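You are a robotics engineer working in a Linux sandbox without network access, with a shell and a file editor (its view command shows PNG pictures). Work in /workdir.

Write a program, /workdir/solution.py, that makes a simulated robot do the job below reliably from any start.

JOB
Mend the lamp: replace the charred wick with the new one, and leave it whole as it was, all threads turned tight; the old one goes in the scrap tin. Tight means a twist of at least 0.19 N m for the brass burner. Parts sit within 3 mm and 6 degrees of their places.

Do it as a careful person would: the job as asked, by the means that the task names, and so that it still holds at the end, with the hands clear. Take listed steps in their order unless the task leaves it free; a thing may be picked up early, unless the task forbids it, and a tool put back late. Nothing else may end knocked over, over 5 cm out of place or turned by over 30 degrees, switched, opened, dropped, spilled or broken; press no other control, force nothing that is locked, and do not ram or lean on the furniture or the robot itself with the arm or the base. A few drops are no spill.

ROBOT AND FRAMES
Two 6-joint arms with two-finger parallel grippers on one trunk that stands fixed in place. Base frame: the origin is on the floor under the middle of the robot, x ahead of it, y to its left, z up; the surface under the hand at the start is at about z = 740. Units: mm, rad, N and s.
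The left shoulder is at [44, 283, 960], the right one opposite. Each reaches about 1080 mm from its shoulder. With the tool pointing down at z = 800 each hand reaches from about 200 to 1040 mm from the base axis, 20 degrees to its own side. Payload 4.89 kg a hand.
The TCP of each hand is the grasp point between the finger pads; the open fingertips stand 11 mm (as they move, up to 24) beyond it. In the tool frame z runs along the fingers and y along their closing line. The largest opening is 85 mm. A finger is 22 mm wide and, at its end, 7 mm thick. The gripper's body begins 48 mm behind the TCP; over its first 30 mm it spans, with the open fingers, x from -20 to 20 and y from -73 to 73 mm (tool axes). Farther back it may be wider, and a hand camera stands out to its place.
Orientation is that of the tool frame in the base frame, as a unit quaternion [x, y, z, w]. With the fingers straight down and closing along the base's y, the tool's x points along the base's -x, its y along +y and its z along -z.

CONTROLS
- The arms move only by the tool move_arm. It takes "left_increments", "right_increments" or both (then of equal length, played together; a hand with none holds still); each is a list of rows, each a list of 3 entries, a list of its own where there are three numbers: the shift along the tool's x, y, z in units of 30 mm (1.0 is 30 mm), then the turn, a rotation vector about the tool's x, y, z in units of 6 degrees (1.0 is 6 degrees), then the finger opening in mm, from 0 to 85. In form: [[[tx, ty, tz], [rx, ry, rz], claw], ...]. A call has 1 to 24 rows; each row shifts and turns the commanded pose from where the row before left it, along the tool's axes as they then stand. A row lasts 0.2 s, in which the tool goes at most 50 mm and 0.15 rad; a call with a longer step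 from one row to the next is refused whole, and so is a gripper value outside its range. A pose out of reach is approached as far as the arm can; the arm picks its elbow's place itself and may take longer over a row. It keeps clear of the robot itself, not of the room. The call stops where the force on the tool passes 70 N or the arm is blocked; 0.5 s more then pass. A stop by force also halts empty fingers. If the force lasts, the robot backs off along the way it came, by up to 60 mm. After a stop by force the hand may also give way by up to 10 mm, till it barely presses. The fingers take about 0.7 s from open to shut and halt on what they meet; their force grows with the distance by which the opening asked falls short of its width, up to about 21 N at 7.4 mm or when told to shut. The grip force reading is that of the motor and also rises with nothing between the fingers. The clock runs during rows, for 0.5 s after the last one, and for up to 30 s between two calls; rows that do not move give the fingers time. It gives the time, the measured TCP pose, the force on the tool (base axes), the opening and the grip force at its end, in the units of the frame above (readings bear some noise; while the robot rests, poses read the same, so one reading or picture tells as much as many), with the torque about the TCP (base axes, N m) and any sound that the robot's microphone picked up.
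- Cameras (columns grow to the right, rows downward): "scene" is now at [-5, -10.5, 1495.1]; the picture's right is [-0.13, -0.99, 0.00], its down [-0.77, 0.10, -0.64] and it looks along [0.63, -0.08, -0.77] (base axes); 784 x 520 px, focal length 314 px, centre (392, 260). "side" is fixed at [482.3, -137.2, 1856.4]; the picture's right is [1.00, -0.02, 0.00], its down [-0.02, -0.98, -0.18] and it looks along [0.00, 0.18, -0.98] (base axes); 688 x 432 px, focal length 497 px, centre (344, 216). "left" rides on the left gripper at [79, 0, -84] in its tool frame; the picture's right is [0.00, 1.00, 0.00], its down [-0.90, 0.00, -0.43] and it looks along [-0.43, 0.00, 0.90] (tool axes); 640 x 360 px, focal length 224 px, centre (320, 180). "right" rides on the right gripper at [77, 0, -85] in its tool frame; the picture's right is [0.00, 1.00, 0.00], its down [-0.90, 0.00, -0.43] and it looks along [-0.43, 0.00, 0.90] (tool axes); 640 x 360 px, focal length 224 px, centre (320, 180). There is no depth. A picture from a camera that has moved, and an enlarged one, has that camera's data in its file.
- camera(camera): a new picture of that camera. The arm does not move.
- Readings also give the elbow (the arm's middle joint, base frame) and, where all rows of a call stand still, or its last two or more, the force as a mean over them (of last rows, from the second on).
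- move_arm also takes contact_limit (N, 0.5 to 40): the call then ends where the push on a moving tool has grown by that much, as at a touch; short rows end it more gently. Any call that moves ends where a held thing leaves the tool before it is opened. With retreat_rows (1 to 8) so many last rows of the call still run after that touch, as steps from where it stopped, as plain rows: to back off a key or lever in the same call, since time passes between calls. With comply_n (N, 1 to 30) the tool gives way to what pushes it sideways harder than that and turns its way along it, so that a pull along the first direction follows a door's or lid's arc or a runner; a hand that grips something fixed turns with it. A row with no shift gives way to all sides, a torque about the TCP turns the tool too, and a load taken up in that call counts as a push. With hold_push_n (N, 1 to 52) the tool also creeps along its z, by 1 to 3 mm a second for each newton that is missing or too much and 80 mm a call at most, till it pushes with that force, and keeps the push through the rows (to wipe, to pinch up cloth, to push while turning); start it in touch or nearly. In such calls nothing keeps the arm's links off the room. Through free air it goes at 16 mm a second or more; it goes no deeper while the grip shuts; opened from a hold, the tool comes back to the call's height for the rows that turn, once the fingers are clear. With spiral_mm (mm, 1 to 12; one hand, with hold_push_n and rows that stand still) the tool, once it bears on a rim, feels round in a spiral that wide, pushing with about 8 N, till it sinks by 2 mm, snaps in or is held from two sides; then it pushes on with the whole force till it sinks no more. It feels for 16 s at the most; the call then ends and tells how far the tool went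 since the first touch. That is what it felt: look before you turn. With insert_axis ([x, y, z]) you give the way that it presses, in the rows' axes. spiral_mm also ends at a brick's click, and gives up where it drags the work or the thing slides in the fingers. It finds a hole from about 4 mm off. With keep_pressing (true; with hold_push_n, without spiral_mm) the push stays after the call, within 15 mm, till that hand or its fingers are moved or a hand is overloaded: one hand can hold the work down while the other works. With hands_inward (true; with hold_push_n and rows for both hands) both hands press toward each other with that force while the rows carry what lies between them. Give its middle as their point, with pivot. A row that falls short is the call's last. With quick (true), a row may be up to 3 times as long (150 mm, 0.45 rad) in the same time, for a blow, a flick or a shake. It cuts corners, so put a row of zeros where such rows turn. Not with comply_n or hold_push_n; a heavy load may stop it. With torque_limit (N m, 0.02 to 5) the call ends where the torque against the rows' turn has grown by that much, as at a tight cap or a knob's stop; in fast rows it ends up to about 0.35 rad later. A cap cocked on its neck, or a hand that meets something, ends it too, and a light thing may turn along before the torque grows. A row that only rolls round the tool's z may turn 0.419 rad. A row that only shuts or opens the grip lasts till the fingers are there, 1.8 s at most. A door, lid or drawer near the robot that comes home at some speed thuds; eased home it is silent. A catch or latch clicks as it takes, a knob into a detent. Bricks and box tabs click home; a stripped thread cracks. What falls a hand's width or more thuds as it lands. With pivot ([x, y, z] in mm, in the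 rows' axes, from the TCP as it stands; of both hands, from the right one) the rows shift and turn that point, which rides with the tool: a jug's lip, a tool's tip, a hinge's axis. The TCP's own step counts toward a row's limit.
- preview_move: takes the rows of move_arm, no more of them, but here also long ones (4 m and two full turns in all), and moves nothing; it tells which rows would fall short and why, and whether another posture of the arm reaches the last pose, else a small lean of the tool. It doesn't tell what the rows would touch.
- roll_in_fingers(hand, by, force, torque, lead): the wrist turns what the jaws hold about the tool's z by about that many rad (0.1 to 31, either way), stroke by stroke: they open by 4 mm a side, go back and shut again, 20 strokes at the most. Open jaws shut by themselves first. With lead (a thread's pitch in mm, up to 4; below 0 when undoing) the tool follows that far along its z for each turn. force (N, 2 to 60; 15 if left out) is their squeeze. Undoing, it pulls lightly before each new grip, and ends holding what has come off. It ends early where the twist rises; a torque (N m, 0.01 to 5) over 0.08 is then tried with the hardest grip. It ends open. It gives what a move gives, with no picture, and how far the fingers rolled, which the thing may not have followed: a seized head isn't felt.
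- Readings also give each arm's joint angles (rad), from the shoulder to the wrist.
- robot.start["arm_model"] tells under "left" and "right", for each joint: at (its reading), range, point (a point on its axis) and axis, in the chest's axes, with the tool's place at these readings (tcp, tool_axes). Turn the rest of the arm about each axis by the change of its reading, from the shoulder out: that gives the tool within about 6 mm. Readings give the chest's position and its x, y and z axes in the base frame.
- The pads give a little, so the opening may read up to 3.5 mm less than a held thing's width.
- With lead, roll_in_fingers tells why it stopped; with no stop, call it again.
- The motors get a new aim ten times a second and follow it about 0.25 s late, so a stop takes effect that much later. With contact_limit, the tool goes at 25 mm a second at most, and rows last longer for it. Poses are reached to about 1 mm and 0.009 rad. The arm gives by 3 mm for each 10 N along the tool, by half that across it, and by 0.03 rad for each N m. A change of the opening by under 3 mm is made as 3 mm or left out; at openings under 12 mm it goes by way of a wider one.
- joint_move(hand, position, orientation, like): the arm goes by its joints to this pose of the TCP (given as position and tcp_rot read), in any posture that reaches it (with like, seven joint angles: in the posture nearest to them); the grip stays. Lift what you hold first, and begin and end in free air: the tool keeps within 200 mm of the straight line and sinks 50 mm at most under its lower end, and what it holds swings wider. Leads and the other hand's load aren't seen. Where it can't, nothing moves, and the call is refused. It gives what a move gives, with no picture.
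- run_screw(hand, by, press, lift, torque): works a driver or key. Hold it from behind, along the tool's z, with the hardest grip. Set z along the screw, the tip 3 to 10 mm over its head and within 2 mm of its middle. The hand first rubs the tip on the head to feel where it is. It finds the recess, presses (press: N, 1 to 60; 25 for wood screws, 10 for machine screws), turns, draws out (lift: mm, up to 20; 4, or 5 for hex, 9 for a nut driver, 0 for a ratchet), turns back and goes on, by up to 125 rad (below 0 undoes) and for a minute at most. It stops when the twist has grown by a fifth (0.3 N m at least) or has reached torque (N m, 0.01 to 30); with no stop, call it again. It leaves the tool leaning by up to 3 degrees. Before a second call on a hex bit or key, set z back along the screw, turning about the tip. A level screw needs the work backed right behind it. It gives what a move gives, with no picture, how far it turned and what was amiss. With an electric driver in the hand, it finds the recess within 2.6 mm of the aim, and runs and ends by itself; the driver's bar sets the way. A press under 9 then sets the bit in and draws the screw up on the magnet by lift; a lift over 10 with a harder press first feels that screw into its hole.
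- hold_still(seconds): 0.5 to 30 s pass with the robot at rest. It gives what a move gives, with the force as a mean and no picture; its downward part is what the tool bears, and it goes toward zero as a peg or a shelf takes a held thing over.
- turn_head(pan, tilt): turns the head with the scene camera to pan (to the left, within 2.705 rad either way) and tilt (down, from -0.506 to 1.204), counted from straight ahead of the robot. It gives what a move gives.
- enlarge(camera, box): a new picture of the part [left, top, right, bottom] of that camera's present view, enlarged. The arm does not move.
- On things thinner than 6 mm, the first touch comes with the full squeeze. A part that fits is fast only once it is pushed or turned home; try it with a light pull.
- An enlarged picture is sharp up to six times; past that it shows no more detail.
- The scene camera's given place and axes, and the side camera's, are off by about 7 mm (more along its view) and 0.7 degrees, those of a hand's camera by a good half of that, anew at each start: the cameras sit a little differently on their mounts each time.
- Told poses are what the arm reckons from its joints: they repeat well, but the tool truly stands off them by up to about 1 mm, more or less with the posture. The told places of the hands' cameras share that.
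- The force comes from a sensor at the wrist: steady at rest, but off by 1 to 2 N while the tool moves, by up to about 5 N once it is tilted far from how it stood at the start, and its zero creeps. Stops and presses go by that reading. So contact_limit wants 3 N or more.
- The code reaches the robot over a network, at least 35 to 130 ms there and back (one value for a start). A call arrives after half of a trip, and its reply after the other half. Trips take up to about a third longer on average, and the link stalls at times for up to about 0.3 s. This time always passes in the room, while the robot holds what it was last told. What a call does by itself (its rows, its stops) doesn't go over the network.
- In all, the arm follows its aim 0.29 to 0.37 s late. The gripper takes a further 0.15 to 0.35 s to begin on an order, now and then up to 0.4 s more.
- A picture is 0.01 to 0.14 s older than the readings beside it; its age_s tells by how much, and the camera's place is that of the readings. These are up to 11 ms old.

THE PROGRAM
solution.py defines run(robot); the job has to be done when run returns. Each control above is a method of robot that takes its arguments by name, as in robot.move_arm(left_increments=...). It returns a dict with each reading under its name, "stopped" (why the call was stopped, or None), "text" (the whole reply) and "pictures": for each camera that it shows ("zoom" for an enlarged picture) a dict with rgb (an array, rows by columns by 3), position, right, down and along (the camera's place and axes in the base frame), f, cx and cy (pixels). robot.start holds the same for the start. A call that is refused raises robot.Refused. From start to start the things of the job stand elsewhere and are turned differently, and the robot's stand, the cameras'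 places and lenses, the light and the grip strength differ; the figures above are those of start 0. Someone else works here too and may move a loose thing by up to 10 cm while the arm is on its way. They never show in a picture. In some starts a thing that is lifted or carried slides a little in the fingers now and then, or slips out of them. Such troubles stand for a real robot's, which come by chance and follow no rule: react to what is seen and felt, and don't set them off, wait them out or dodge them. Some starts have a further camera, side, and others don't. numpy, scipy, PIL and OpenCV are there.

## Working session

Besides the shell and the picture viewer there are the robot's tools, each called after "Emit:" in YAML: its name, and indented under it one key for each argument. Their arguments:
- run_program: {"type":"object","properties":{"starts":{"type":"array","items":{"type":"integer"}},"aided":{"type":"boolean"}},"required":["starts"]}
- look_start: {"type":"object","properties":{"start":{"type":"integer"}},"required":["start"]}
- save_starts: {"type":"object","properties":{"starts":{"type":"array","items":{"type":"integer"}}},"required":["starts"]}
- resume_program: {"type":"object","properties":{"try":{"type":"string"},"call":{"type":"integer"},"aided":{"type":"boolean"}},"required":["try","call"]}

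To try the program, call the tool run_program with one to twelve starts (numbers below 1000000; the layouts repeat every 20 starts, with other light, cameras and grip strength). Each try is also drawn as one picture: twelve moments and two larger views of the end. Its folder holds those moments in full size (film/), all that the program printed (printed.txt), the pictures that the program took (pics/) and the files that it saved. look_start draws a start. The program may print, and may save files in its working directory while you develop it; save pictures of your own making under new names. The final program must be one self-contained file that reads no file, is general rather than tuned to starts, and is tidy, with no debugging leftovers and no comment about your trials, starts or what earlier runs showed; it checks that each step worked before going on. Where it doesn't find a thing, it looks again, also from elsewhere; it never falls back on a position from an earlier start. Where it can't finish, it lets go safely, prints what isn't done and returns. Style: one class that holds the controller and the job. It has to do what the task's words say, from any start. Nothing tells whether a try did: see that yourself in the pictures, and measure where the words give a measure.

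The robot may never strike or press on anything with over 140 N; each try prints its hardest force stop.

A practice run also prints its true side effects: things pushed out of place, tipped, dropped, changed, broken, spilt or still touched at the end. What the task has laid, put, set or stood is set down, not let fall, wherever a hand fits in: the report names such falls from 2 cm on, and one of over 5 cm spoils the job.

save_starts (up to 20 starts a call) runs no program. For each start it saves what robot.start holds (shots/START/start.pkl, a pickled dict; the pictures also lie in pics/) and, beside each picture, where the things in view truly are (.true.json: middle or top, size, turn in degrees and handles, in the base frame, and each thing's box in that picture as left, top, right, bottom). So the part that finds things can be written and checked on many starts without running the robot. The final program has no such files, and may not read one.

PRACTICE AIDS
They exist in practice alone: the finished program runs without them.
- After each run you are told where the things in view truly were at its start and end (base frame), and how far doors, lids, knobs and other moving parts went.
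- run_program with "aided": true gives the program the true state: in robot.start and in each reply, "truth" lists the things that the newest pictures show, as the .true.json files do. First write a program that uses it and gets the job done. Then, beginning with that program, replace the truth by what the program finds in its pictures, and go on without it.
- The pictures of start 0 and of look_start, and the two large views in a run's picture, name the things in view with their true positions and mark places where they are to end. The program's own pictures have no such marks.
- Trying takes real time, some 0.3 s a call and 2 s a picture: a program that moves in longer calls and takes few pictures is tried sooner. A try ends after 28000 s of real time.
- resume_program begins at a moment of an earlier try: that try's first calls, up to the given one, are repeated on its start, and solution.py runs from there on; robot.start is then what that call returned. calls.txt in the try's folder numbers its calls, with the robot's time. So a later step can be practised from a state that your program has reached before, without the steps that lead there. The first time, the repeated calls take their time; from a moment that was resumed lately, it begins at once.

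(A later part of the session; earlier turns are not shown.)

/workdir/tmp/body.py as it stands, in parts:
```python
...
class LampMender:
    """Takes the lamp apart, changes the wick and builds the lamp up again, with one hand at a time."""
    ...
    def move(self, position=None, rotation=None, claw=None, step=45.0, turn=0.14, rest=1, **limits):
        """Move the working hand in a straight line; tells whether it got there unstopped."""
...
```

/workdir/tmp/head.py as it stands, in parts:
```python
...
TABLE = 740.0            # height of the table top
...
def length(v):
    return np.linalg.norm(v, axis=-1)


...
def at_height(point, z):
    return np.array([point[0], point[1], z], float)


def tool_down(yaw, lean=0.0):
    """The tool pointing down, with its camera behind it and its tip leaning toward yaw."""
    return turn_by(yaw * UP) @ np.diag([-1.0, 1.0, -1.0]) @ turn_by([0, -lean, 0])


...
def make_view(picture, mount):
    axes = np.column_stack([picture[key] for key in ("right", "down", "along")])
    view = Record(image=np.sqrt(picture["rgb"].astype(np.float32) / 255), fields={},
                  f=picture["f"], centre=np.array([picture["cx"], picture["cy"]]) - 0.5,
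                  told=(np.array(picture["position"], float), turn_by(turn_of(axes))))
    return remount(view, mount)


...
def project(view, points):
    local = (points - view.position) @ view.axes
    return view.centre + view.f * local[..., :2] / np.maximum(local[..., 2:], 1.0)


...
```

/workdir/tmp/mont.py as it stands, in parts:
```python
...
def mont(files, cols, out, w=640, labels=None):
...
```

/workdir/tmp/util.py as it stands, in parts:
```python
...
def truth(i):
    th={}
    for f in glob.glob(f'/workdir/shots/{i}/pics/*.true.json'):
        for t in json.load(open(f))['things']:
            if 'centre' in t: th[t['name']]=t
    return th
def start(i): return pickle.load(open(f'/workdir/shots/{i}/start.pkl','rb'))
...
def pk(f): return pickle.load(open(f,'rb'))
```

```bash
cd /workdir; sed -n 420,560p tmp/body.py; cat tmp/debug.py tmp/build.sh tmp/ed.py tmp/brief.py tmp/util.py tmp/mont.py
```

```text
    def spare_reach(self, hand, position, rotation):
        """How much further the arm could stretch at this pose; below 0 where it can't take it."""
        wrist = position - TOOL_LENGTH * rotation[:, 2] - self.shoulder(hand)
        heading = np.arctan2(wrist[1], wrist[0]) + HANDS[hand] * np.arcsin(min(WRIST_OFFSET / length(wrist[:2]), 1))
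        if abs(yaw_of(rotation) - heading) > 2.8:
            return -1.0
        across = np.array([-np.sin(heading), np.cos(heading), 0.0])
        forearm_end = wrist - WRIST_LINK * unit(np.cross(rotation[:, 2], across))
        return ARM_SPAN - length(forearm_end - (forearm_end @ across) * across)

    def within_reach(self, position, rotation):
        """The position, drawn toward the shoulder as far as the working arm needs."""
        inward = unit(at_height(self.shoulder(self.hand) - position, 0))
        for _ in range(40):
            if self.spare_reach(self.hand, position, rotation) > 8:
                break
            position = position + 10 * inward
        return position

    def wall_gap(self, points):
        return self.wall.depth - points @ self.wall.normal

    def obstacles(self, base):
        """What stands on the table away from base, as columns: x, y, radius, top."""
        known = [thing for thing in self.things if thing.base is not None and not (self.load and thing is self.load.part)]
        cells = CELLS[::4, ::4][(cv2.erode(np.uint8(self.top & ~self.bare), disc(8)) > 0)[::4, ::4]]
        for place in [thing.base for thing in known] + [base]:
            cells = cells[length(cells[:, :2] - place[:2]) > 140]
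        return np.array([(*cell[:2], 12, TABLE + CLUTTER) for cell in cells] + [
            (*thing.base[:2], thing.radius, thing.base[2] + thing.height)
            for thing in known if length(thing.base[:2] - base[:2]) > 45]).reshape(-1, 4)

    def clearance(self, position, rotation, columns):
        """The least gap between the hand at this pose and the columns or the leaflets."""
        centres = position + HAND_BODY[:, :3] @ rotation.T
        aside = np.c_[length(centres[:, None, :2] - columns[:, :2]) - columns[:, 2], self.wall_gap(centres)]
        above = centres[:, 2:] - np.r_[columns[:, 3], TABLE + BACKDROP]
        return (np.hypot(np.maximum(aside, 0), np.maximum(above, 0)) - HAND_BODY[:, 3:]).min()

    def grip_costs(self, hand, part, base, lean):
        """For each yaw, how awkward it is to hold the part at base; infinite where it can't be done."""
        columns, level, costs = self.obstacles(base), self.travel_height(part), []
        for yaw in YAWS:
            position, rotation = grip_pose(part, base, self.wall.yaw + yaw, lean)
            spare = min(self.spare_reach(hand, p, rotation) for p in (position, at_height(position, level)))
            gap = self.clearance(position, rotation, columns)
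            costs.append(max(0, 20 - gap) / 3 + max(0, 20 - spare) / 5 + abs(yaw) if spare > 5 and gap > -10 else np.inf)
        return np.array(costs)

    def plan(self, part, goal):
        """The hand, yaw and lean of the best grip for taking the part to goal, if there is any."""
        best, least = None, np.inf
        for hand in HANDS:
            for lean in LEANS[:1] if part is self.burner else LEANS:
                costs = self.grip_costs(hand, part, part.base, lean)[:, None] + self.grip_costs(hand, part, goal, lean) \
                    + np.abs(YAWS[:, None] - YAWS) + 12 * lean + (hand != self.hand) + 4 * (hand not in self.mount)
                if costs.min() < least:
                    best, least = (hand, self.wall.yaw + YAWS[costs.min(1).argmin()], lean), costs.min()
        return best

    def parking_spot(self, part, hands):
        """A bare place for the part, well clear of all else and in easy reach of these hands."""
        room = cv2.distanceTransform(np.uint8(self.bare), cv2.DIST_L2, 5) * CELL - part.radius
        cost = 0.1 * length(CELLS - self.font.base) + np.maximum(0, 35 - room) * 2 \
            + np.maximum(0, 70 + part.radius - self.wall_gap(CELLS))
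        for thing in self.things:
            if thing is not part and not (self.mounted(thing) and thing is not self.font):
                gap = length(CELLS[..., :2] - thing.base[:2]) - thing.radius - part.radius
                room, cost = np.minimum(room, gap - 10), cost + np.maximum(0, 95 - gap)
        for hand in hands:
            cost += 3 * np.maximum(0, length(CELLS[..., :2] - self.shoulder(hand)[:2]) - 790)
        if room.max() <= 12:
            raise RuntimeError(f"there is no room to set the {part.name} down")
        return CELLS[room > 12][cost[room > 12].argmin()]

    # ------------------------------------------------------------ moving

    def measured(self, hand, reading=None):
        reading = reading or self.reading
        return np.array(reading[hand + "_position"], float), Rotation.from_quat(reading[hand + "_tcp_rot"]).as_matrix()

    def sensed(self, name):
        return np.array(self.reading[f"{self.hand}_{name}"], float)

    def move(self, position=None, rotation=None, claw=None, step=45.0, turn=0.14, rest=1, **limits):
        """Move the working hand in a straight line; tells whether it got there unstopped."""
        hand = self.hand
        start = self.aim[hand]
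        goal = (start[0] if position is None else position, start[1] if rotation is None else rotation)
        if claw is not None:
            self.claw[hand] = float(claw)
        path = waypoints(start, goal, step, turn) + [goal] * rest
        rows = [[(r0.T @ (p1 - p0) / 30).tolist(), (np.degrees(turn_of(r0.T @ r1)) / 6).tolist(), self.claw[hand]]
                for (p0, r0), (p1, r1) in zip(path, path[1:])]
        for k in range(0, len(rows), 24):
            self.reading = self.robot.move_arm(**{hand + "_increments": rows[k:k + 24]}, **limits)
            if self.reading["stopped"]:
                break
        position, rotation = self.measured(hand)
        off, twist = position - goal[0], turn_of(goal[1].T @ rotation)
        if self.reading["stopped"] or length(off) > 4 or length(twist) > 0.04:
            self.aim[hand] = position, rotation
            return False
        trim = 0.3 if rest else 0.0
        self.aim[hand] = goal[0] + trim * off, goal[1] @ turn_by(trim * twist)
        return True

    def grip(self, claw):
        self.move(claw=claw, rest=0)
        return float(self.sensed("gripper_width"))

    def travel_height(self, part=None):
        """The TCP's height at which the fingers, or the part that they hold, pass over everything."""
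        tops = [thing.base[2] + thing.height for thing in self.things if thing is not part and thing.base is not None]
        return max(tops) + 18 + (part.grip if part else FINGERTIP)

    def travel(self, position, rotation, claw=None):
        """Go to a pose over the top of everything on the table."""
        here = self.aim[self.hand][0]
        level = self.travel_height(self.load.part if self.load else None)
        legs = [(at_height(here, level), None, None)] if here[2] < level - 2 else []
        if position[2] < level - 2:
            legs.append((at_height(position, level), rotation, claw))
        if not (all(self.move(*leg, rest=0) for leg in legs) and self.move(position, rotation, claw)):
            if self.load:
                self.still_held()
            raise RuntimeError("the arm was stopped on its way")

    def use(self, hand):
        """Make this the working hand, with the other one drawn back out of its way."""
        if hand != self.hand:
            self.hand = next(other for other in HANDS if other != hand)
            self.travel(at_height(self.shoulder(self.hand) + [330, 30 * HANDS[self.hand], 0], TABLE + 400), tool_down(0.0))
            self.hand = hand
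        if self.mount and hand not in self.mount and not self.calibrate():
            raise RuntimeError(f"the {hand} hand's camera does not see the lamp")


def run(robot):
    LampMender(robot).mend()


# ======================= development logging (not part of the final program)
import time as _time, traceback as _tb, sys as _sys
_LOG = open('log.txt', 'w')
_T = {}
_FITS = []
_NAMES = {'font': 'oil lamp font', 'new wick': 'wick', 'charred wick': 'charred wick', 'burner': 'brass burner',
          'chimney': 'glass chimney', 'shade': 'milk glass shade', 'tin': 'scrap tin'}
_ST = Record(t=0.0, pics=0, calls=0, me=None)
def _log(*a):
    print('%6.1f c%d' % (_ST.t, _ST.calls), *[np.round(x, 1).tolist() if isinstance(x, np.ndarray) else (round(float(x), 2) if isinstance(x, (float, np.floating)) else x) for x in a], file=_LOG, flush=True)
class _Spy:
    def __init__(s, r):
        s.r = r; s.start = r.start; s.Refused = r.Refused; s.seen(r.start)
    def seen(s, res):
        if 'time' in res: _ST.t = res['time']
        for t in res.get('truth', []) or []:
            if 'centre' in t and t['name'] in _NAMES.values():
                o = _T.get(t['name']); me = _ST.me
                held = me and me.load and _NAMES[me.load.part.name] == t['name']
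                if o and not held and not o['held'] and (length(np.subtract(o['centre'], t['centre'])) > 5 or abs(o['tilt'] - t['tilt']) > 3):
                    _log('   MOVED', t['name'], o['centre'], '->', t['centre'], 'tilt', t['tilt'], 'since c%d' % o['at'])
                _T[t['name']] = dict(t, at=_ST.calls, held=held)
        if _ST.me and _ST.me.load and _NAMES[_ST.me.load.part.name] in _T: _T[_NAMES[_ST.me.load.part.name]]['held'] = True
    def __getattr__(s, name):
        def call(**kw):
            _ST.calls += 1
            res = getattr(s.r, name)(**kw); s.seen(res)
            if res.get('pictures'): _ST.pics += 1
            if res.get('stopped'):
                h = _ST.me.hand
                _log('   STOP', res['stopped'].replace('the force on the tool changed by as much as was asked', 'touch').replace('stopped in ', '')[:110], np.array(res[h + '_position']), 'F', np.array(res[h + '_ft_force']), 'Tz', res[h + '_ft_torque'][2], 'w', res[h + '_gripper_width'])
            for k in res:
                if 'sound' in k or 'hear' in k or 'micro' in k: _log('   SOUND', k, res[k])
            return res
        return call
def _truth(name):
    t = _T.get(_NAMES.get(name))
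    return t if t and t['at'] == _ST.calls else None
_fit = fit
def fit(shape, view, base, axis, aside, rise=0.0, tilt=0.0):
    f = _fit(shape, view, base, axis, aside, rise, tilt)
    t = _truth(shape.name); c = f.base + f.axis * shape.height / 2
    _log('   fit', shape.name, 'p%d' % _ST.pics, (aside, rise), 'q', f.quality, 'd', f.base - base, 'tilt', np.degrees(f.axis[:2]),
         *(('ERR', c - t['centre'], 'ttilt', t['tilt'], 'yaw', t['yaw']) if t else ()))
    _FITS.append(dict(name=shape.name, pic=_ST.pics, call=_ST.calls, base=base, axis=axis, spread=(aside, rise, tilt), found=vars(f), truth=t,
                      position=view.position, axes=view.axes, held=bool(_ST.me.load)))
    if _ST.save:
        im = (view.image[:, :, ::-1] ** 1.5 * 255).astype(np.uint8).copy()
        p, _, s = outline(shape, f.base[None], f.axis[None], view.position, 36)
        for u in project(view, p[0][s[0]]): cv2.circle(im, tuple(int(x) for x in np.round(np.clip(u, -1e4, 1e4) * 16)), 20, (0, 0, 255), -1, cv2.LINE_AA, 4)
        cv2.imwrite('fit_%03d.jpg' % _ST.pics, im)
    return f
_ST.save = True
def _wrap(name):
    inner = getattr(LampMender, name)
    def outer(self, *a, **k):
        _ST.me = self
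        args = [getattr(x, 'name', x) if not isinstance(x, list) else [getattr(y, 'name', y) for y in x] for x in a if not callable(x) and not hasattr(x, 'image')]
        if name == 'withdraw': self.picture(); self.robot.camera(camera='scene'); _log('     T', {k: (v['centre'], v['tilt']) for k, v in _T.items() if k in _NAMES.values()})
        if name not in _QUIET: _log('>', name, *args)
        r = inner(self, *a, **k)
        if name in _SHOW: _log('  <', name, *(args if name in _QUIET else ()), '=', r if not isinstance(r, Record) else '')
        if name == 'roll': _log('     Tz', self.sensed('ft_torque')[2], 'F', self.sensed('ft_force'), 'w', float(self.sensed('gripper_width')), 'z', self.measured(self.hand)[0][2])
        if name == 'sight' and a[0] is self.tin: _log('     tin', self.tin.base, (_truth('tin') or {}).get('centre'))
        if name == 'map_table': _log('     wall', np.degrees(self.wall.yaw), self.wall.depth)
        if name == 'calibrate': _log('     mount', self.mount.get(self.hand, np.zeros(6))[:3], np.degrees(self.mount.get(self.hand, np.zeros(6))[3:]))
        if name == 'lower': _log('     at', self.measured(self.hand)[0], 'want', self.pose_for(a[0], a[1])[0] if self.load else None, 'F', self.sensed('ft_force'))
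        return r
    setattr(LampMender, name, outer)
_QUIET = {'roll', 'grip', 'sight', 'plan', 'parking_spot', 'map_table', 'move', 'use'}
_SHOW = {'pick', 'lower', 'put_on_lamp', 'put_in_tin', 'set_aside', 'roll', 'grip', 'plan', 'parking_spot', 'calibrate', 'stroke'}
for _n in _QUIET | _SHOW | {'bring', 'scan', 'find_lamp', 'check_load', 'let_go', 'unscrew', 'screw_in', 'withdraw', 'recover'}:
    if hasattr(LampMender, _n): _wrap(_n)
def run(robot):
    t0 = _time.time()
    try:
        LampMender(_Spy(robot)).mend()
    except Exception:
        _tb.print_exc(file=_LOG); print(_tb.format_exc()[-600:])
    _LOG.flush()
    import pickle; pickle.dump(_FITS, open('fits.pkl', 'wb'))
    print('real %.0f s, cpu %.0f s, robot %.0f s, pics %d, calls %d' % (_time.time() - t0, _time.process_time(), _ST.t, _ST.pics, _ST.calls))
#!/bin/bash
cd /workdir/tmp
if [ "$1" = final ]; then cat head.py body.py > ../solution.py; else cat head.py body.py debug.py > ../solution.py; fi
python -m py_compile ../solution.py && rm -rf ../__pycache__ && wc -l ../solution.py
import re
def sub(f,a,b,n=1):
    s=open(f).read()
    assert s.count(a)>=1,('missing',a[:60])
    assert n==0 or s.count(a)==n,('count',s.count(a),a[:60])
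    open(f,'w').write(s.replace(a,b))
def func(f,name,new):
    """replace a function or method (up to the next def / section at the same indent)"""
    s=open(f).read()
    m=re.search(r'^( *)def '+name+r'\(',s,re.M); ind=m[1]
    e=re.search(r'\n\n+(?='+ind+r'(def |# ---|class )|\S)' if ind else r'\n\n\n',s[m.start():])
    end=m.start()+e.start() if e else len(s)
    if new.strip(): s=s[:m.start()]+new.strip('\n')+s[end:]
    else: s=s[:m.start()]+s[m.start()+e.end():]
    open(f,'w').write(s)
import sys,glob,re,pickle,numpy as np
for d in sorted(glob.glob('/workdir/runs/%s_*'%sys.argv[1]),key=lambda s:int(s.split('start')[1])):
    out=[]
    for l in open(d+'/log.txt'):
        l=l.strip(); m=re.search(r'fit (.*?) p(\d+) \((\d+), ([\d.]+)\) q ([-\d.]+) d (\[.*?\]) tilt (\[.*?\])',l)
        if m:
            dd=eval(m[6])
            if m[4]=='12' and np.linalg.norm(dd)>2.5: out.append('%s slide %s p%s q%s %s %s'%(l.split()[1],m[1],m[2],m[5],m[6],m[7]))
        elif 'MOVED' in l or 'left the tool' in l or '= False' in l or 'Error' in l or 'SOUND' in l or ('STOP' in l and 'touch' not in l and 'torque grew' not in l):
            out.append(re.sub(r'\s+',' ',l.replace('; the commanded pose is now the measured one','').replace('.0,',',').replace('.0]',']'))[:130])
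    print('==',d.split('/')[-1],open(d+'/printed.txt').read().strip().replace('\n',' ')[:60])
    for o in out[:int(sys.argv[2]) if len(sys.argv)>2 else 8]: print('   ',o)
import sys; sys.path.insert(0,'/workdir/tmp')
import numpy as np, cv2, pickle, json, glob
from mont import mont
def proj(pic,P):
    d=np.asarray(P,float)-pic['position']; z=d@pic['along']
    return np.stack([pic['cx']+pic['f']*(d@pic['right'])/z, pic['cy']+pic['f']*(d@pic['down'])/z],-1)
def ortho(pic,z=740,x0=250,x1=1100,y0=-600,y1=700,res=2.5):
    X,Y=np.meshgrid(np.arange(x1,x0,-res),np.arange(y1,y0,-res),indexing='ij')
    P=np.stack([X,Y,np.full_like(X,z)],-1); uv=proj(pic,P).astype(np.float32)
    uv[((P-pic['position'])@pic['along'])<=0]=-10
    return cv2.remap(np.ascontiguousarray(pic['rgb'][:,:,::-1]),uv[...,0]-.5,uv[...,1]-.5,cv2.INTER_LINEAR)
def truth(i):
    th={}
    for f in glob.glob(f'/workdir/shots/{i}/pics/*.true.json'):
        for t in json.load(open(f))['things']:
            if 'centre' in t: th[t['name']]=t
    return th
def start(i): return pickle.load(open(f'/workdir/shots/{i}/start.pkl','rb'))
def loadpic(png):
    p=json.load(open(png[:-4]+'.json')); p={k:(np.array(v) if isinstance(v,list) else v) for k,v in p.items()}
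    p['rgb']=np.ascontiguousarray(cv2.imread(png)[:,:,::-1]); return p
def elev(pic,c,z0,z1,r,res=0.15):
    """picture mapped on the vertical plane through c that faces the camera, with a mm grid"""
    d=np.array([c[0],c[1],0])-pic['position']*[1,1,0]; d/=np.linalg.norm(d); u=np.array([d[1],-d[0],0])
    Z,U=np.meshgrid(np.arange(z1,z0,-res),np.arange(-r,r,res),indexing='ij')
    P=np.array([c[0],c[1],0])+U[...,None]*u+Z[...,None]*np.array([0,0,1.])
    uv=proj(pic,P).astype(np.float32)
    im=cv2.remap(np.ascontiguousarray(pic['rgb'][:,:,::-1]),uv[...,0]-.5,uv[...,1]-.5,cv2.INTER_CUBIC)
    im=(255*(im/255.)**0.7).astype(np.uint8); ov=im.copy()
    for z in range(int(np.ceil(z0/10))*10,int(z1),10):
        y=int((z1-z)/res); cv2.line(ov,(0,y),(im.shape[1],y),(0,255,0),1); cv2.putText(im,str(z),(0,y),0,0.45,(0,0,255))
    for x in range(-int(r/10)*10,int(r),10):
        y=int((x+r)/res); cv2.line(ov,(y,0),(y,im.shape[0]),(0,255,0),1); cv2.putText(im,str(x),(y,12),0,0.45,(0,0,255))
    return cv2.addWeighted(im,0.75,ov,0.25,0)
def pk(f): return pickle.load(open(f,'rb'))
import sys, cv2, numpy as np
def mont(files, cols, out, w=640, labels=None):
    ims=[]
    for k,f in enumerate(files):
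        im=cv2.imread(f) if isinstance(f,str) else f
        h=int(im.shape[0]*w/im.shape[1]); im=cv2.resize(im,(w,h),interpolation=cv2.INTER_AREA if w<im.shape[1] else cv2.INTER_CUBIC)
        cv2.putText(im,(labels[k] if labels else (f if isinstance(f,str) else str(k)))[-40:],(3,14),cv2.FONT_HERSHEY_SIMPLEX,0.45,(0,255,255),1)
        ims.append(im)
    H=max(i.shape[0] for i in ims)
    ims=[np.pad(i,((0,H-i.shape[0]),(0,0),(0,0))) for i in ims]
    while len(ims)%cols: ims.append(np.zeros_like(ims[0]))
    cv2.imwrite(out,np.vstack([np.hstack(ims[i:i+cols]) for i in range(0,len(ims),cols)]))
if __name__=='__main__':
    mont(sys.argv[4:],int(sys.argv[2]),sys.argv[1],int(sys.argv[3]))
```

```bash
cd /workdir; ls; ls runs; ls runs/015_start1 | head -30; python tmp/brief.py 015 | head -80
```

```text
pics
runs
shots
solution.py
start0
tmp
002_start11
003_start6
004_start6
005_start6
006_start6
007_start6
008_start6
009_start6
010_start1
011_start20
011_start21
011_start22
011_start23
011_start24
011_start25
011_start26
011_start27
011_start28
011_start29
012_start6
013_start6
014_start6
015_start0
015_start1
015_start2
015_start3
015_start4
015_start5
calls.txt
film
film.png
fit_001.jpg
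fit_006.jpg
fit_008.jpg
fit_011.jpg
fit_012.jpg
fit_013.jpg
fit_014.jpg
fit_015.jpg
fit_016.jpg
fit_017.jpg
fit_018.jpg
fits.pkl
log.txt
pics
printed.txt
solution.py
== 015_start0 The lamp is mended. real 560 s, cpu 17 s, robot 343 s, pics 
== 015_start1 Stopped: the chimney slipped out. Not done: take off the chi
    66.6 c44 STOP row 4 (left hand): the held thing left the tool [703.7, 115.9, 999.5] F [-0.1, -0.4, 0.1] Tz 0.0 w 0.0
== 015_start2 The lamp is mended. real 600 s, cpu 19 s, robot 371 s, pics 
== 015_start3 The lamp is mended. real 556 s, cpu 16 s, robot 338 s, pics 
== 015_start4 Stopped: the burner slipped out. Not done: screw the burner 
    209.3 c137 STOP row 3 (left hand): the held thing left the tool [803.4, 134, 926.3] F [0.3, -0.2, 0.6] Tz 0.01 w 0.0
== 015_start5 Stopped: the chimney slipped out. Not done: take off the chi
    63.1 c43 STOP row 6 (left hand): the held thing left the tool [655.3, 244.3, 999.9] F [-0.3, 0.1, -0.1] Tz 0.0 w 18.0
```

View /workdir/runs/015_start0/film.png

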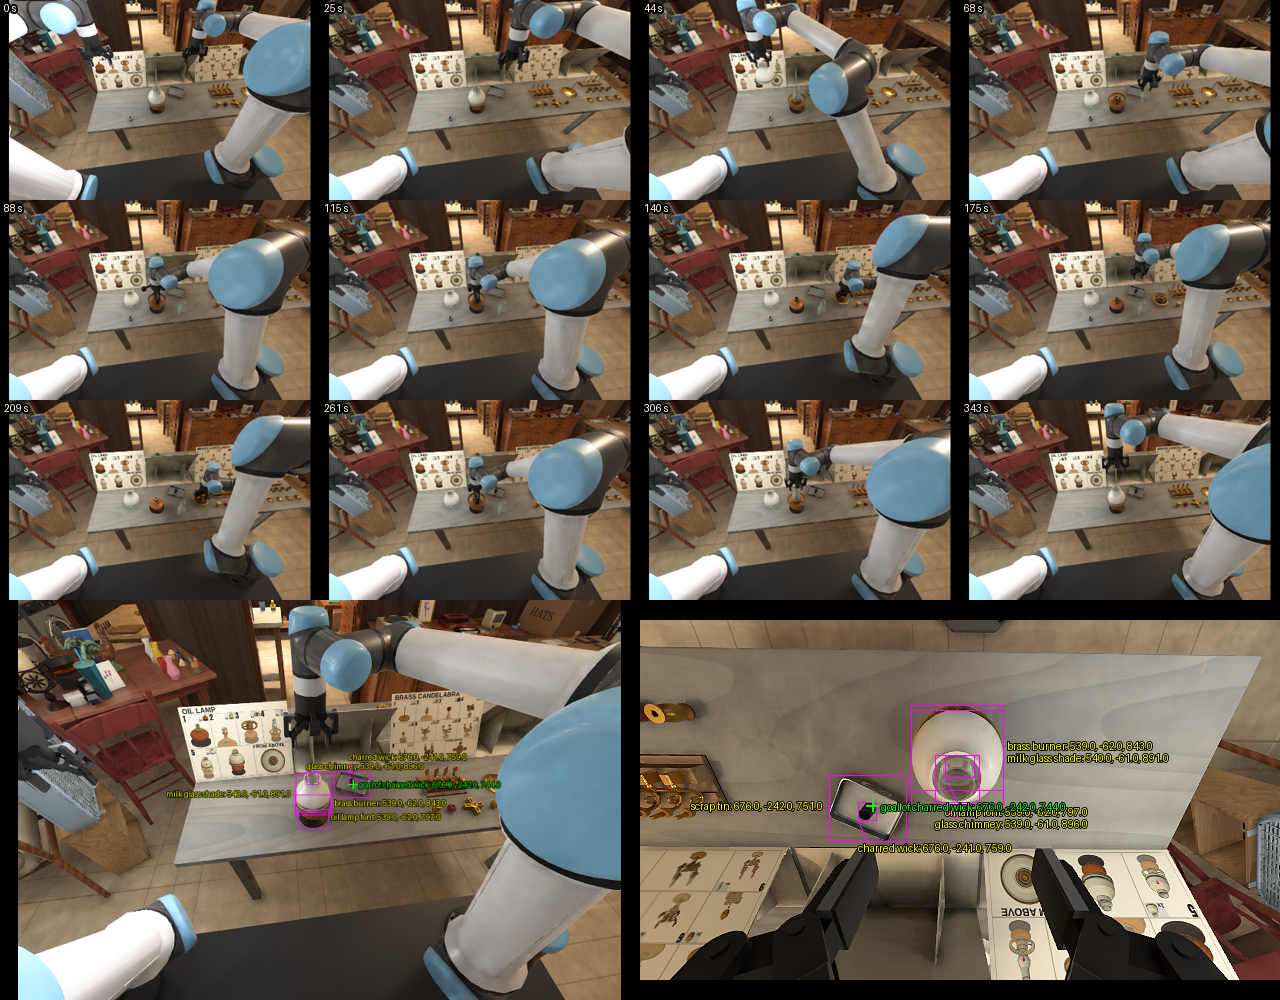

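```bash
cd /workdir; cut -c1-170 runs/015_start0/log.txt | grep -v "roll\|Tz" | head -150
```

```text
   0.0 c0 > find_lamp
   6.0 c3    fit shade p1 (50, 0.0) q 0.57 d [2.1, -9.0, 0.0] tilt [0.0, 0.0] ERR [4.1, -2.0, 0.5] ttilt 0 yaw -9.0
   6.0 c3 > calibrate
  21.1 c13    fit shade p6 (14, 10) q 0.65 d [-4.5, 0.5, 7.0] tilt [0.0, 0.0] ERR [-0.5, -1.5, 7.5] ttilt 0 yaw -9.0
  21.1 c13    fit shade p6 (14, 10) q 0.62 d [-0.9, -0.5, 7.0] tilt [0.0, 0.0] ERR [3.1, -2.5, 7.5] ttilt 0 yaw -9.0
  21.1 c13    fit shade p6 (14, 10) q 0.63 d [0.5, 3.0, 6.9] tilt [0.0, 0.0] ERR [4.6, 1.0, 7.4] ttilt 0 yaw -9.0
  21.1 c13    fit shade p6 (14, 10) q 0.73 d [-1.3, -0.3, 7.2] tilt [0.0, 0.0] ERR [2.8, -2.4, 7.7] ttilt 0 yaw -9.0
  21.1 c13    fit shade p6 (14, 10) q 0.64 d [-1.0, -1.0, 7.3] tilt [0.0, 0.0] ERR [3.0, -3.0, 7.8] ttilt 0 yaw -9.0
  21.1 c13   < calibrate = True
  21.1 c13      mount [1.5, -4.0, 5.6] [0.1, 0.3, -0.2]
  21.1 c13 > scan ['new wick', 'tin']
  24.1 c15      wall 0.0 784.0
  24.1 c16    fit new wick p8 (10, 0.0) q 0.8 d [0.2, 2.8, 0.0] tilt [0.0, 0.0] ERR [1.2, 0.8, 0.0] ttilt 0 yaw -170.0
  24.1 c17      tin [677.0, -240.5, 740.0] [676.0, -242.0, 751.0]
  28.4 c19      wall 0.5 785.69
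  28.4 c19 > bring shade
  28.4 c19   < parking_spot shade ['right'] = [628.0, 128.0, 740.0]
  28.4 c19   < plan shade [628.0, 128.0, 740.0] = ('right', np.float64(0.008726646259971648), np.float64(0.0))
  28.4 c19 > pick shade right 0.01 0.0
  31.6 c22    fit shade p11 (15, 0.0) q 0.82 d [-0.2, 0.1, 0.0] tilt [0.0, 0.0] ERR [1.6, 0.2, 0.5] ttilt 0 yaw -9.0
  35.2 c24    fit shade p12 (8, 0.0) q 0.63 d [-0.4, -0.2, 0.0] tilt [0.0, 0.0] ERR [1.3, 0.1, 0.5] ttilt 0 yaw -9.0
  37.6 c25   < grip 0 = 53.2
  37.6 c26    fit shade p13 (8, 0.0) q 0.62 d [0.1, 0.7, 0.0] tilt [0.0, 0.0] ERR [1.3, 0.8, 0.5] ttilt 0 yaw -9.0
  41.2 c27   < pick = True
  41.2 c27 > set_aside [628.0, 128.0, 740.0]
  41.2 c27 > lower [628.0, 128.0, 740.0] 0.01
  46.8 c29 > check_load
  46.8 c30    fit shade p14 (10, 12) q 0.67 d [0.0, 0.1, -0.3] tilt [0.1, -0.0] ERR [0.9, 0.2, -0.3] ttilt 0 yaw -9.0
  50.0 c32   < lower = True
  50.0 c32      at [628.9, 126.9, 843.7] want [628.7, 127.4, 843.7] F [-0.3, -0.3, -1.5]
  50.0 c32 > let_go
  51.5 c33   < grip 80 = 80.1
  53.5 c35    fit shade p15 (6, 6) q 0.82 d [0.7, -0.7, -0.2] tilt [0.0, -0.0] ERR [1.7, 0.3, 0.3] ttilt 0 yaw -9.0
  53.5 c35   < set_aside = True
  53.5 c35 > bring chimney
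  53.5 c35   < parking_spot chimney ['right'] = [472.0, -232.0, 740.0]
  53.5 c35   < plan chimney [472.0, -232.0, 740.0] = ('right', np.float64(0.008726646259971648), np.float64(0.0))
  53.5 c35 > pick chimney right 0.01 0.0
  57.2 c38    fit chimney p16 (15, 0.0) q 0.58 d [0.4, -0.6, 0.0] tilt [0.0, 0.0] ERR [1.7, 0.2, 0.0] ttilt 0 yaw -9.0
  61.4 c40    fit chimney p17 (8, 0.0) q 0.49 d [-0.2, -0.0, 0.0] tilt [0.0, 0.0] ERR [1.5, 0.2, 0.0] ttilt 0 yaw -9.0
  63.8 c41   < grip 0 = 36.0
  63.8 c42    fit chimney p18 (8, 0.0) q 0.54 d [0.1, 1.0, 0.0] tilt [0.0, 0.0] ERR [1.6, 1.2, 0.0] ttilt 0 yaw -9.0
  66.0 c43   < pick = True
  66.0 c43 > set_aside [472.0, -232.0, 740.0]
  66.0 c43 > lower [472.0, -232.0, 740.0] 0.01
  69.3 c45 > check_load
  69.3 c46    fit chimney p19 (10, 12) q 0.53 d [0.5, -0.3, 0.1] tilt [-0.2, 0.0] ERR [1.6, 0.2, -0.3] ttilt 0 yaw -10.0
  72.7 c48   < lower = True
  72.7 c48      at [471.3, -232.5, 854.1] want [471.5, -232.5, 854.1] F [-0.5, -0.9, 0.6]
  72.7 c48 > let_go
  74.1 c49   < grip 60 = 60.4
  76.2 c51    fit chimney p20 (6, 6) q 0.45 d [-0.2, -0.0, 0.0] tilt [-0.2, -0.1] ERR [1.5, 0.9, 0.0] ttilt 0 yaw -10.0
  76.2 c51   < set_aside = True
  76.2 c51 > bring burner
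  76.2 c51   < parking_spot burner ['right'] = [564.0, -416.0, 740.0]
  76.2 c51   < plan burner [564.0, -416.0, 740.0] = ('right', np.float64(0.008726646259971648), np.float64(0.0))
  76.2 c51 > pick burner right 0.01 0.0
  78.8 c53    fit burner p21 (15, 0.0) q 0.87 d [0.1, -1.0, 0.0] tilt [0.0, 0.0] ERR [1.8, 0.1, 0.5] ttilt 0 yaw -9.0
  82.8 c55    fit burner p22 (8, 0.0) q 0.67 d [-0.2, 0.0, 0.0] tilt [0.0, 0.0] ERR [1.6, 0.1, 0.5] ttilt 0 yaw -9.0
  85.0 c56   < grip 0 = 54.1
  85.0 c57    fit burner p23 (8, 0.0) q 0.64 d [-0.1, 0.1, 0.0] tilt [0.0, 0.0] ERR [1.5, 0.2, 0.5] ttilt 0 yaw -9.0
  85.0 c57 > unscrew
  85.0 c57 > stroke
  85.0 c57   < stroke = (np.float64(-1.562069680534925), np.float64(1.579522973054868))
  86.5 c58   < grip 68 = 68.9
  90.5 c60   < grip 0 = 54.1
  97.2 c62   < grip 68 = 68.0
 102.0 c64   < grip 0 = 53.2
 106.3 c66   < grip 68 = 67.7
 111.0 c68   < grip 0 = 53.2
 115.3 c70   < grip 68 = 68.0
 119.8 c72   < grip 0 = 53.2
 124.2 c74   < grip 68 = 68.0
 128.7 c76   < grip 0 = 53.2
 135.3 c79   < pick = True
 135.3 c79 > set_aside [564.0, -416.0, 740.0]
 135.3 c79 > lower [564.0, -416.0, 740.0] 0.27
 139.7 c81 > check_load
 139.7 c82    fit burner p24 (10, 12) q 0.65 d [1.4, 1.0, -0.9] tilt [0.0, 0.1] ERR [1.6, 0.5, -0.4] ttilt 0 yaw 90.0
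 142.9 c84   < lower = True
 142.9 c84      at [562.7, -416.9, 779.0] want [562.7, -416.5, 779.3] F [-0.4, 0.3, 0.1]
 142.9 c84 > let_go
 144.2 c85   < grip 68 = 68.0
 146.4 c87    fit burner p25 (6, 6) q 0.84 d [0.2, -0.6, 0.1] tilt [0.1, -0.0] ERR [1.2, 0.3, 0.6] ttilt 0 yaw 90.0
 146.4 c87   < set_aside = True
 146.4 c87 > bring charred wick
 146.4 c87   < plan charred wick [677.0, -240.5, 740.0] = ('right', np.float64(0.008726646259971648), np.float64(0.0))
 146.4 c87 > pick charred wick right 0.01 0.0
 150.7 c90    fit charred wick p26 (15, 0.0) q 0.72 d [1.2, 0.5, 0.0] tilt [0.0, 0.0] ERR [1.8, 0.7, 0.0] ttilt 0 yaw -10.0
 153.9 c92    fit charred wick p27 (8, 0.0) q 0.68 d [-0.0, 0.0, 0.0] tilt [0.0, 0.0] ERR [1.8, 0.8, 0.0] ttilt 0 yaw -10.0
 156.3 c93   < grip 0 = 25.2
 156.3 c94    fit charred wick p28 (8, 0.0) q 0.56 d [-0.1, -0.1, 0.0] tilt [0.0, 0.0] ERR [0.7, 0.6, 0.0] ttilt 0 yaw -10.0
 158.7 c95   < pick = True
 158.7 c95 > put_in_tin [677.0, -240.5, 740.0]
 161.6 c98      tin [677.0, -240.5, 740.0] [676.0, -242.0, 751.0]
 161.6 c98 > lower [677.0, -240.5, 744.0] 0.01 12
 165.3 c101 > check_load
 165.3 c102    fit charred wick p30 (10, 12) q 0.57 d [0.1, 0.2, 0.1] tilt [0.2, -0.1] ERR [1.1, 0.2, -0.5] ttilt 0 yaw -11.0
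 169.8 c104   < lower = True
 169.8 c104      at [678.3, -240.9, 781.8] want [677.7, -241.1, 781.9] F [-0.1, -0.2, 0.9]
 169.8 c104 > let_go
 171.4 c105   < grip 48 = 47.9
 173.1 c107    fit charred wick p31 (6, 6) q 0.57 d [0.7, -0.2, -0.3] tilt [0.3, 0.1] ERR [1.8, 0.3, -0.3] ttilt 0 yaw -11.0
 173.1 c107   < put_in_tin = True
 173.1 c107 > bring new wick
 173.1 c107   < plan new wick [540.7, -62.4, 827.0] = ('right', np.float64(0.008726646259971648), np.float64(0.0))
 173.1 c107 > pick new wick right 0.01 0.0
 178.9 c111    fit new wick p32 (15, 0.0) q 0.66 d [0.3, -0.1, 0.0] tilt [0.0, 0.0] ERR [1.5, 0.8, 0.0] ttilt 0 yaw -170.0
 182.2 c113    fit new wick p33 (8, 0.0) q 0.61 d [0.0, -0.1, 0.0] tilt [0.0, 0.0] ERR [1.5, 0.6, 0.0] ttilt 0 yaw -170.0
 183.9 c114   < grip 0 = 25.2
 183.9 c115    fit new wick p34 (8, 0.0) q 0.59 d [0.0, -0.2, 0.0] tilt [0.0, 0.0] ERR [1.5, 0.4, 0.0] ttilt 0 yaw -170.0
 187.7 c116   < pick = True
 187.7 c116 > put_on_lamp [540.7, -62.4, 827.0]
 189.5 c118    fit font p35 (15, 0.0) q 0.77 d [0.3, 0.3, 0.0] tilt [0.0, 0.0] ERR [2.0, 0.9, 0.5] ttilt 0 yaw -10.0
 189.5 c118 > lower [541.0, -62.1, 827.0] 0.01 28.0
 191.8 c120 > check_load
 191.8 c121    fit new wick p36 (10, 12) q 0.52 d [-0.4, 0.0, -0.0] tilt [0.3, 0.2] ERR [1.0, 0.6, -0.3] ttilt 0 yaw -170.0
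 197.6 c123   < lower = True
 197.6 c123      at [539.6, -63.2, 864.6] want [539.8, -62.6, 864.7] F [0.6, 0.2, 0.8]
 197.6 c123 > let_go
 198.9 c124   < grip 48 = 48.5
 200.7 c126    fit new wick p37 (6, 6) q 0.75 d [-0.6, -0.5, 0.2] tilt [0.2, 0.0] ERR [1.5, 0.4, 0.2] ttilt 0 yaw -170.0
 200.7 c126   < put_on_lamp = True
 200.7 c126 > bring burner
 200.7 c126   < plan burner [541.0, -62.1, 818.0] = ('right', np.float64(0.008726646259971648), np.float64(0.0))
 200.7 c126 > pick burner right 0.01 0.0
 205.1 c129    fit burner p38 (15, 0.0) q 0.87 d [0.2, -0.6, 0.0] tilt [0.0, 0.0] ERR [1.2, 0.4, 0.5] ttilt 0 yaw 90.0
 209.3 c131    fit burner p39 (8, 0.0) q 0.67 d [-0.2, 0.1, 0.0] tilt [0.0, 0.0] ERR [1.0, 0.6, 0.5] ttilt 0 yaw 90.0
 211.5 c132   < grip 0 = 54.7
 211.5 c133    fit burner p40 (8, 0.0) q 0.66 d [-0.1, 0.9, 0.0] tilt [0.0, 0.0] ERR [1.0, 0.5, -0.5] ttilt 0 yaw 90.0
 215.3 c134   < pick = True
 215.3 c134 > put_on_lamp [541.0, -62.1, 818.0]
 217.3 c136    fit font p41 (15, 0.0) q 0.86 d [-0.6, 0.0, 0.0] tilt [0.0, 0.0] ERR [1.4, 0.9, 0.5] ttilt 0 yaw -10.0
 217.3 c136 > lower [540.4, -62.1, 822.0] 0.01 35.0
 220.3 c138 > check_load
 220.3 c139    fit burner p42 (10, 12) q 0.59 d [0.3, -0.1, -0.3] tilt [-0.0, -0.0] ERR [1.4, 0.7, -0.5] ttilt 0 yaw 90.0
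 226.6 c141   < lower = True
 226.6 c141      at [540.6, -62.7, 860.7] want [540.3, -62.4, 861.0] F [0.4, 0.0, 0.2]
 226.6 c141 > screw_in
 226.6 c141 > stroke
 226.6 c141   < stroke = (np.float64(-1.562069680534925), np.float64(1.579522973054868))
 230.4 c143   < grip 68 = 68.3
 235.0 c145   < grip 0 = 54.7
 239.7 c147   < grip 68 = 68.3
 244.3 c149   < grip 0 = 54.7
 249.0 c151   < grip 68 = 68.3
 253.5 c153   < grip 0 = 54.7
 258.2 c155   < grip 68 = 68.3
 262.8 c157   < grip 0 = 54.7
 277.3 c170 > let_go
```

```bash
cd /workdir; ls runs/015_start1/pics | tail -4; cat runs/015_start1/pics/$(ls runs/015_start1/pics | grep left.json | tail -1) | tr -d ' \n' | head -c 700; echo; tail -3 runs/015_start1/log.txt | cut -c1-500; python - <<'E'
import sys; sys.path.insert(0,'tmp')
from util import *
s=start(0); print(s['arm_model']['left'].keys()); 
for k,v in s['arm_model']['left'].items(): print(k,np.round(v,2).tolist())
print(truth(0)['wick'])
d='runs/015_start0/pics/'
fs=sorted(glob.glob(d+'*.png'))
for f in fs[:1]+fs[10:12]: print(f,cv2.imread(f).shape)
mont([f for f in fs if any(('%03d_'%k) in f for k in (8,12,15,17,20,25,26,31,32,33,36,37))],4,'tmp/m.png',380)
E
```

```text
056_left.json
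056_left.png
057_scene.json
057_scene.png
{"position":[626.6,116.7,1083.4],"right":[0.0004,1.0,-0.006],"down":[0.9021,0.0023,0.4317],"along":[0.4317,-0.0056,-0.9021],"f":224.1,"cx":320.0,"cy":180.0,"age_s":0.094}
  66.6 c44    STOP row 4 (left hand): the held thing left the tool; the commanded pose is now the measured one [703.7, 115.9, 999.5] F [-0.1, -0.4, 0.1] Tz 0.0 w 0.0
  66.6 c46      T {'oil lamp font': ([754.0, 270.0, 797.0], 0), 'wick': ([866.0, 409.0, 755.0], 0), 'glass chimney': ([637.0, 167.0, 768.0], 98), 'milk glass shade': ([705.0, 475.0, 792.0], 0), 'brass burner': ([754.0, 270.0, 842.0], 0), 'scrap tin': ([727.0, 38.0, 751.0], 0), 'charred wick': ([754.0, 270.0, 842.0], 0)}
  66.6 c46 > withdraw
dict_keys(['at', 'range', 'point', 'axis', 'slides', 'tcp', 'tool_axes'])
at [0.12, 0.12, 0.0, 1.49, 1.61, 1.57, 0.12]
range [[-2.97, 2.97], [-1.66, 1.95], [0.0, 0.0], [0.03, 2.86], [-1.15, 4.76], [-2.97, 2.97], [-3.05, 3.05]]
point [[60.0, 420.0, 0.0], [43.7, 283.0, 0.0], [43.7, 283.0, 0.0], [108.3, 407.2, 422.1], [497.3, 361.0, 407.8], [482.4, 234.9, 407.8], [581.7, 223.1, 307.8]]
axis [[0.0, 0.0, -1.0], [0.12, 0.99, 0.0], [0.0, 0.0, 0.0], [0.12, 0.99, 0.0], [-0.12, -0.99, 0.0], [0.99, -0.12, -0.0], [0.0, 0.0, 1.0]]Traceback (most recent call last):
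  File "<stdin>", line 4, in <module>
    return _wrapfunc(a, 'round', decimals=decimals, out=out)
    return _wrapit(obj, method, *args, **kwds)
    result = getattr(arr, method)(*args, **kwds)
numpy._core._exceptions._UFuncOutputCastingError: Cannot cast ufunc 'multiply' output from dtype('float64') to dtype('bool') with casting rule 'same_kind'
```

View /workdir/tmp/m.png

```text
The path /workdir/tmp/m.png does not exist. Please provide a valid path.
```

```bash
cd /workdir; python - <<'E'
import sys; sys.path.insert(0,'tmp')
from util import *
print(truth(0)['wick'])
d='runs/015_start0/pics/'
fs=[f for f in sorted(glob.glob(d+'*.png'))]
print(len(fs), fs[5:8])
F=pk('runs/015_start0/fits.pkl')
mont(['runs/015_start0/fit_%03d.jpg'%k for k in (8,12,15,17,20,25,26,31,32,33,36,37)],4,'tmp/m.png',380)
E
grep -n "pic\|png" runs/015_start0/calls.txt | head -5
```

```text
{'name': 'wick', 'centre': [459.0, 134.0, 755.0], 'size': [26.0, 26.0, 30.0], 'yaw': -170.0, 'tilt': 0, 'foot_top_z': [740.0, 770.0], 'box': [259, 33, 277, 52]}
61 ['runs/015_start0/pics/006_zoom.png', 'runs/015_start0/pics/009_zoom.png', 'runs/015_start0/pics/011_zoom.png']
```

View /workdir/tmp/m.png

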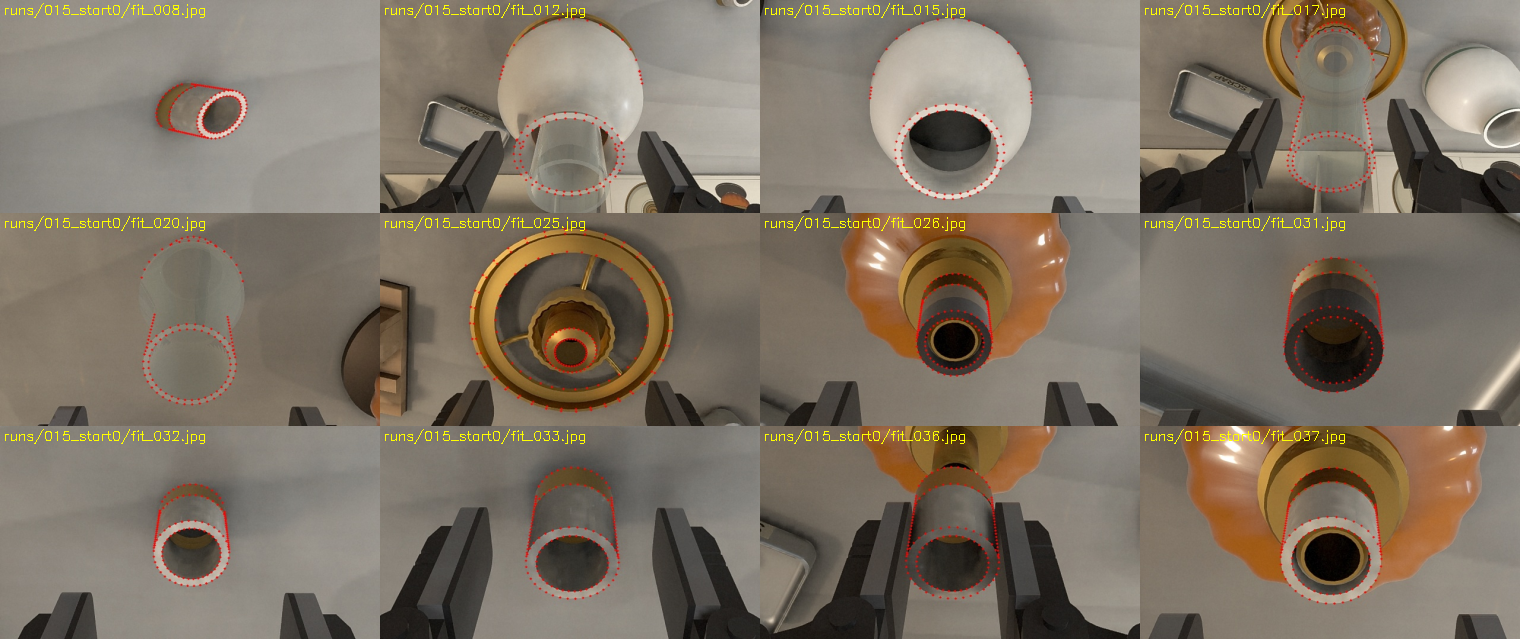

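```bash
cd /workdir; cp tmp/head.py tmp/head_v1.py; cp tmp/body.py tmp/body_v1.py; cat > tmp/exp1.py <<'E'
def run(robot):
    m = LampMender(robot); m.hand='right'; m.claw['right']=85
    def look(name, base, h, dist=130, z=110, yaw=0.0):
        R=tool_down(yaw, np.radians(55)); d=np.array([np.cos(yaw),np.sin(yaw),0])
        p=at_height(np.array(base)-dist*d, TABLE+z)
        m.move(at_height(m.aim['right'][0], TABLE+300)); m.move(at_height(p,TABLE+300),R)
        print(name, m.move(p, step=10, contact_limit=5), m.reading['right_joint angles'])
        v=robot.camera(camera='right')['pictures']['right']; v=make_view(v,np.zeros(6))
        c=project(v,np.array(base)+[0,0,h/2]); s=max(h,60)*0.75*v.f/length(v.position-base)
        robot.enlarge(camera='right',box=[int(max(0,c[0]-s*16/9)),int(max(0,c[1]-s)),int(min(640,c[0]+s*16/9)),int(min(360,c[1]+s))])
    look('chimney',[472,-232,740.],130)
    look('burner',[564,-416,740.],60,z=70)
    look('shade',[628,128,740.],105,yaw=-0.1,dist=110,z=100)
    look('wick',[459,134,740.],30,dist=40,z=70)
    # how low does the camera housing reach
    for lean in (45,70):
        R=tool_down(0,np.radians(lean)); p=np.array([560,-190.,TABLE+200]); p=np.array([600,260.,TABLE+200])
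        m.move(at_height(m.aim['right'][0], TABLE+250)); m.move(np.array([560,-170,TABLE+250]),tool_down(0.9,0)); 
        m.move(np.array([570,-190,TABLE+250]),tool_down(0.0,np.radians(lean))) if 0 else None
        break
E
cat tmp/head.py tmp/body.py tmp/exp1.py > solution.py; grep -n "" runs/015_start0/calls.txt | sed -n 104,110p | cut -c1-120
```

```text
104:104 169.8 s move_arm
105:105 171.4 s move_arm
106:106 173.1 s move_arm
107:107 173.2 s enlarge
108:108 174.7 s move_arm
109:109 177.6 s move_arm
110:110 178.9 s move_arm
```

Emit:
resume_program:
  try: "015_start0"
  call: 107
  aided: true

```text
start 0: the program ran to its end; ended at 218 s after 24 calls; force stops 0; side effects: none; picture: runs/016_start0/film.png
truly, at the start (base frame, mm): oil lamp font middle [538.0, -63.0, 797.0], turned -9.0 degrees; wick middle [459.0, 134.0, 755.0], turned -170.0 degrees; glass chimney middle [538.0, -63.0, 896.0], turned -9.0 degrees; milk glass shade middle [538.0, -63.0, 890.0], turned -9.0 degrees; brass burner middle [538.0, -63.0, 842.0], turned -9.0 degrees; scrap tin top [676.0, -242.0, 744.0], turned -119.0 degrees; scrap tin middle [676.0, -242.0, 751.0], turned -119.0 degrees; tree leaflet middle [876.0, -219.0, 873.0], turned 90.0 degrees; scrolled arm middle [633.0, -557.0, 781.0], turned 0.0 degrees; brass stem middle [495.0, -530.0, 762.0], turned -90.0 degrees; scrolled arm middle [633.0, -599.0, 781.0], turned 0.0 degrees; lamp leaflet middle [874.0, 209.0, 873.0], turned -90.0 degrees; scrolled arm middle [633.0, -641.0, 781.0], turned 0.0 degrees; slotted rail middle [627.0, -620.0, 757.0], turned -90.0 degrees; ruby bead middle [495.0, -597.0, 754.0], turned -90.0 degrees
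truly, at the end (base frame, mm): oil lamp font middle [539.0, -63.0, 797.0], turned -10.0 degrees; wick middle [459.0, 134.0, 755.0], turned -170.0 degrees; glass chimney middle [470.0, -233.0, 805.0], turned -10.0 degrees; milk glass shade middle [627.0, 127.0, 792.0], turned -9.0 degrees; brass burner middle [563.0, -417.0, 764.0], turned 90.0 degrees; charred wick middle [676.0, -241.0, 759.0], turned -11.0 degrees; scrap tin top [676.0, -242.0, 744.0], turned -119.0 degrees; scrap tin middle [676.0, -242.0, 751.0], turned -119.0 degrees; tree leaflet middle [876.0, -219.0, 873.0], turned 90.0 degrees; brass stem middle [495.0, -530.0, 762.0], turned -90.0 degrees; scrolled arm middle [633.0, -557.0, 781.0], turned 0.0 degrees
chimney False [0.431, -0.522, 0.0, 2.772, 3.159, 1.92, 0.264]
burner False [0.243, -0.679, 0.0, 2.766, 3.035, 1.773, 0.134]
shade True [0.935, 0.841, 0.0, 1.696, 3.17, 2.347, 0.766]
wick True [1.052, 0.827, 0.0, 1.878, 3.325, 2.358, 0.789]
```

```bash
cd /workdir; cat runs/016_start0/calls.txt | tail -26 | cut -c1-150 | head -14; ls runs/016_start0/pics | grep png | tail -10; python tmp/mont.py tmp/m.png 3 500 $(ls runs/016_start0/pics/*zoom.png | tail -4) $(ls runs/016_start0/film/* | sed -n '3p;6p')
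```

```text
106 173.1 s move_arm
107 173.2 s enlarge
108 175.2 s move_arm
109 177.9 s move_arm
110 179.7 s move_arm
111 179.8 s camera
112 179.9 s enlarge
113 181.1 s move_arm
114 182.0 s move_arm
115 183.0 s move_arm
116 183.9 s move_arm
117 184.1 s camera
118 184.2 s enlarge
119 185.4 s move_arm
132_zoom.png
137_right.png
138_zoom.png
143_right.png
144_zoom.png
150_right.png
151_zoom.png
157_right.png
158_zoom.png
```

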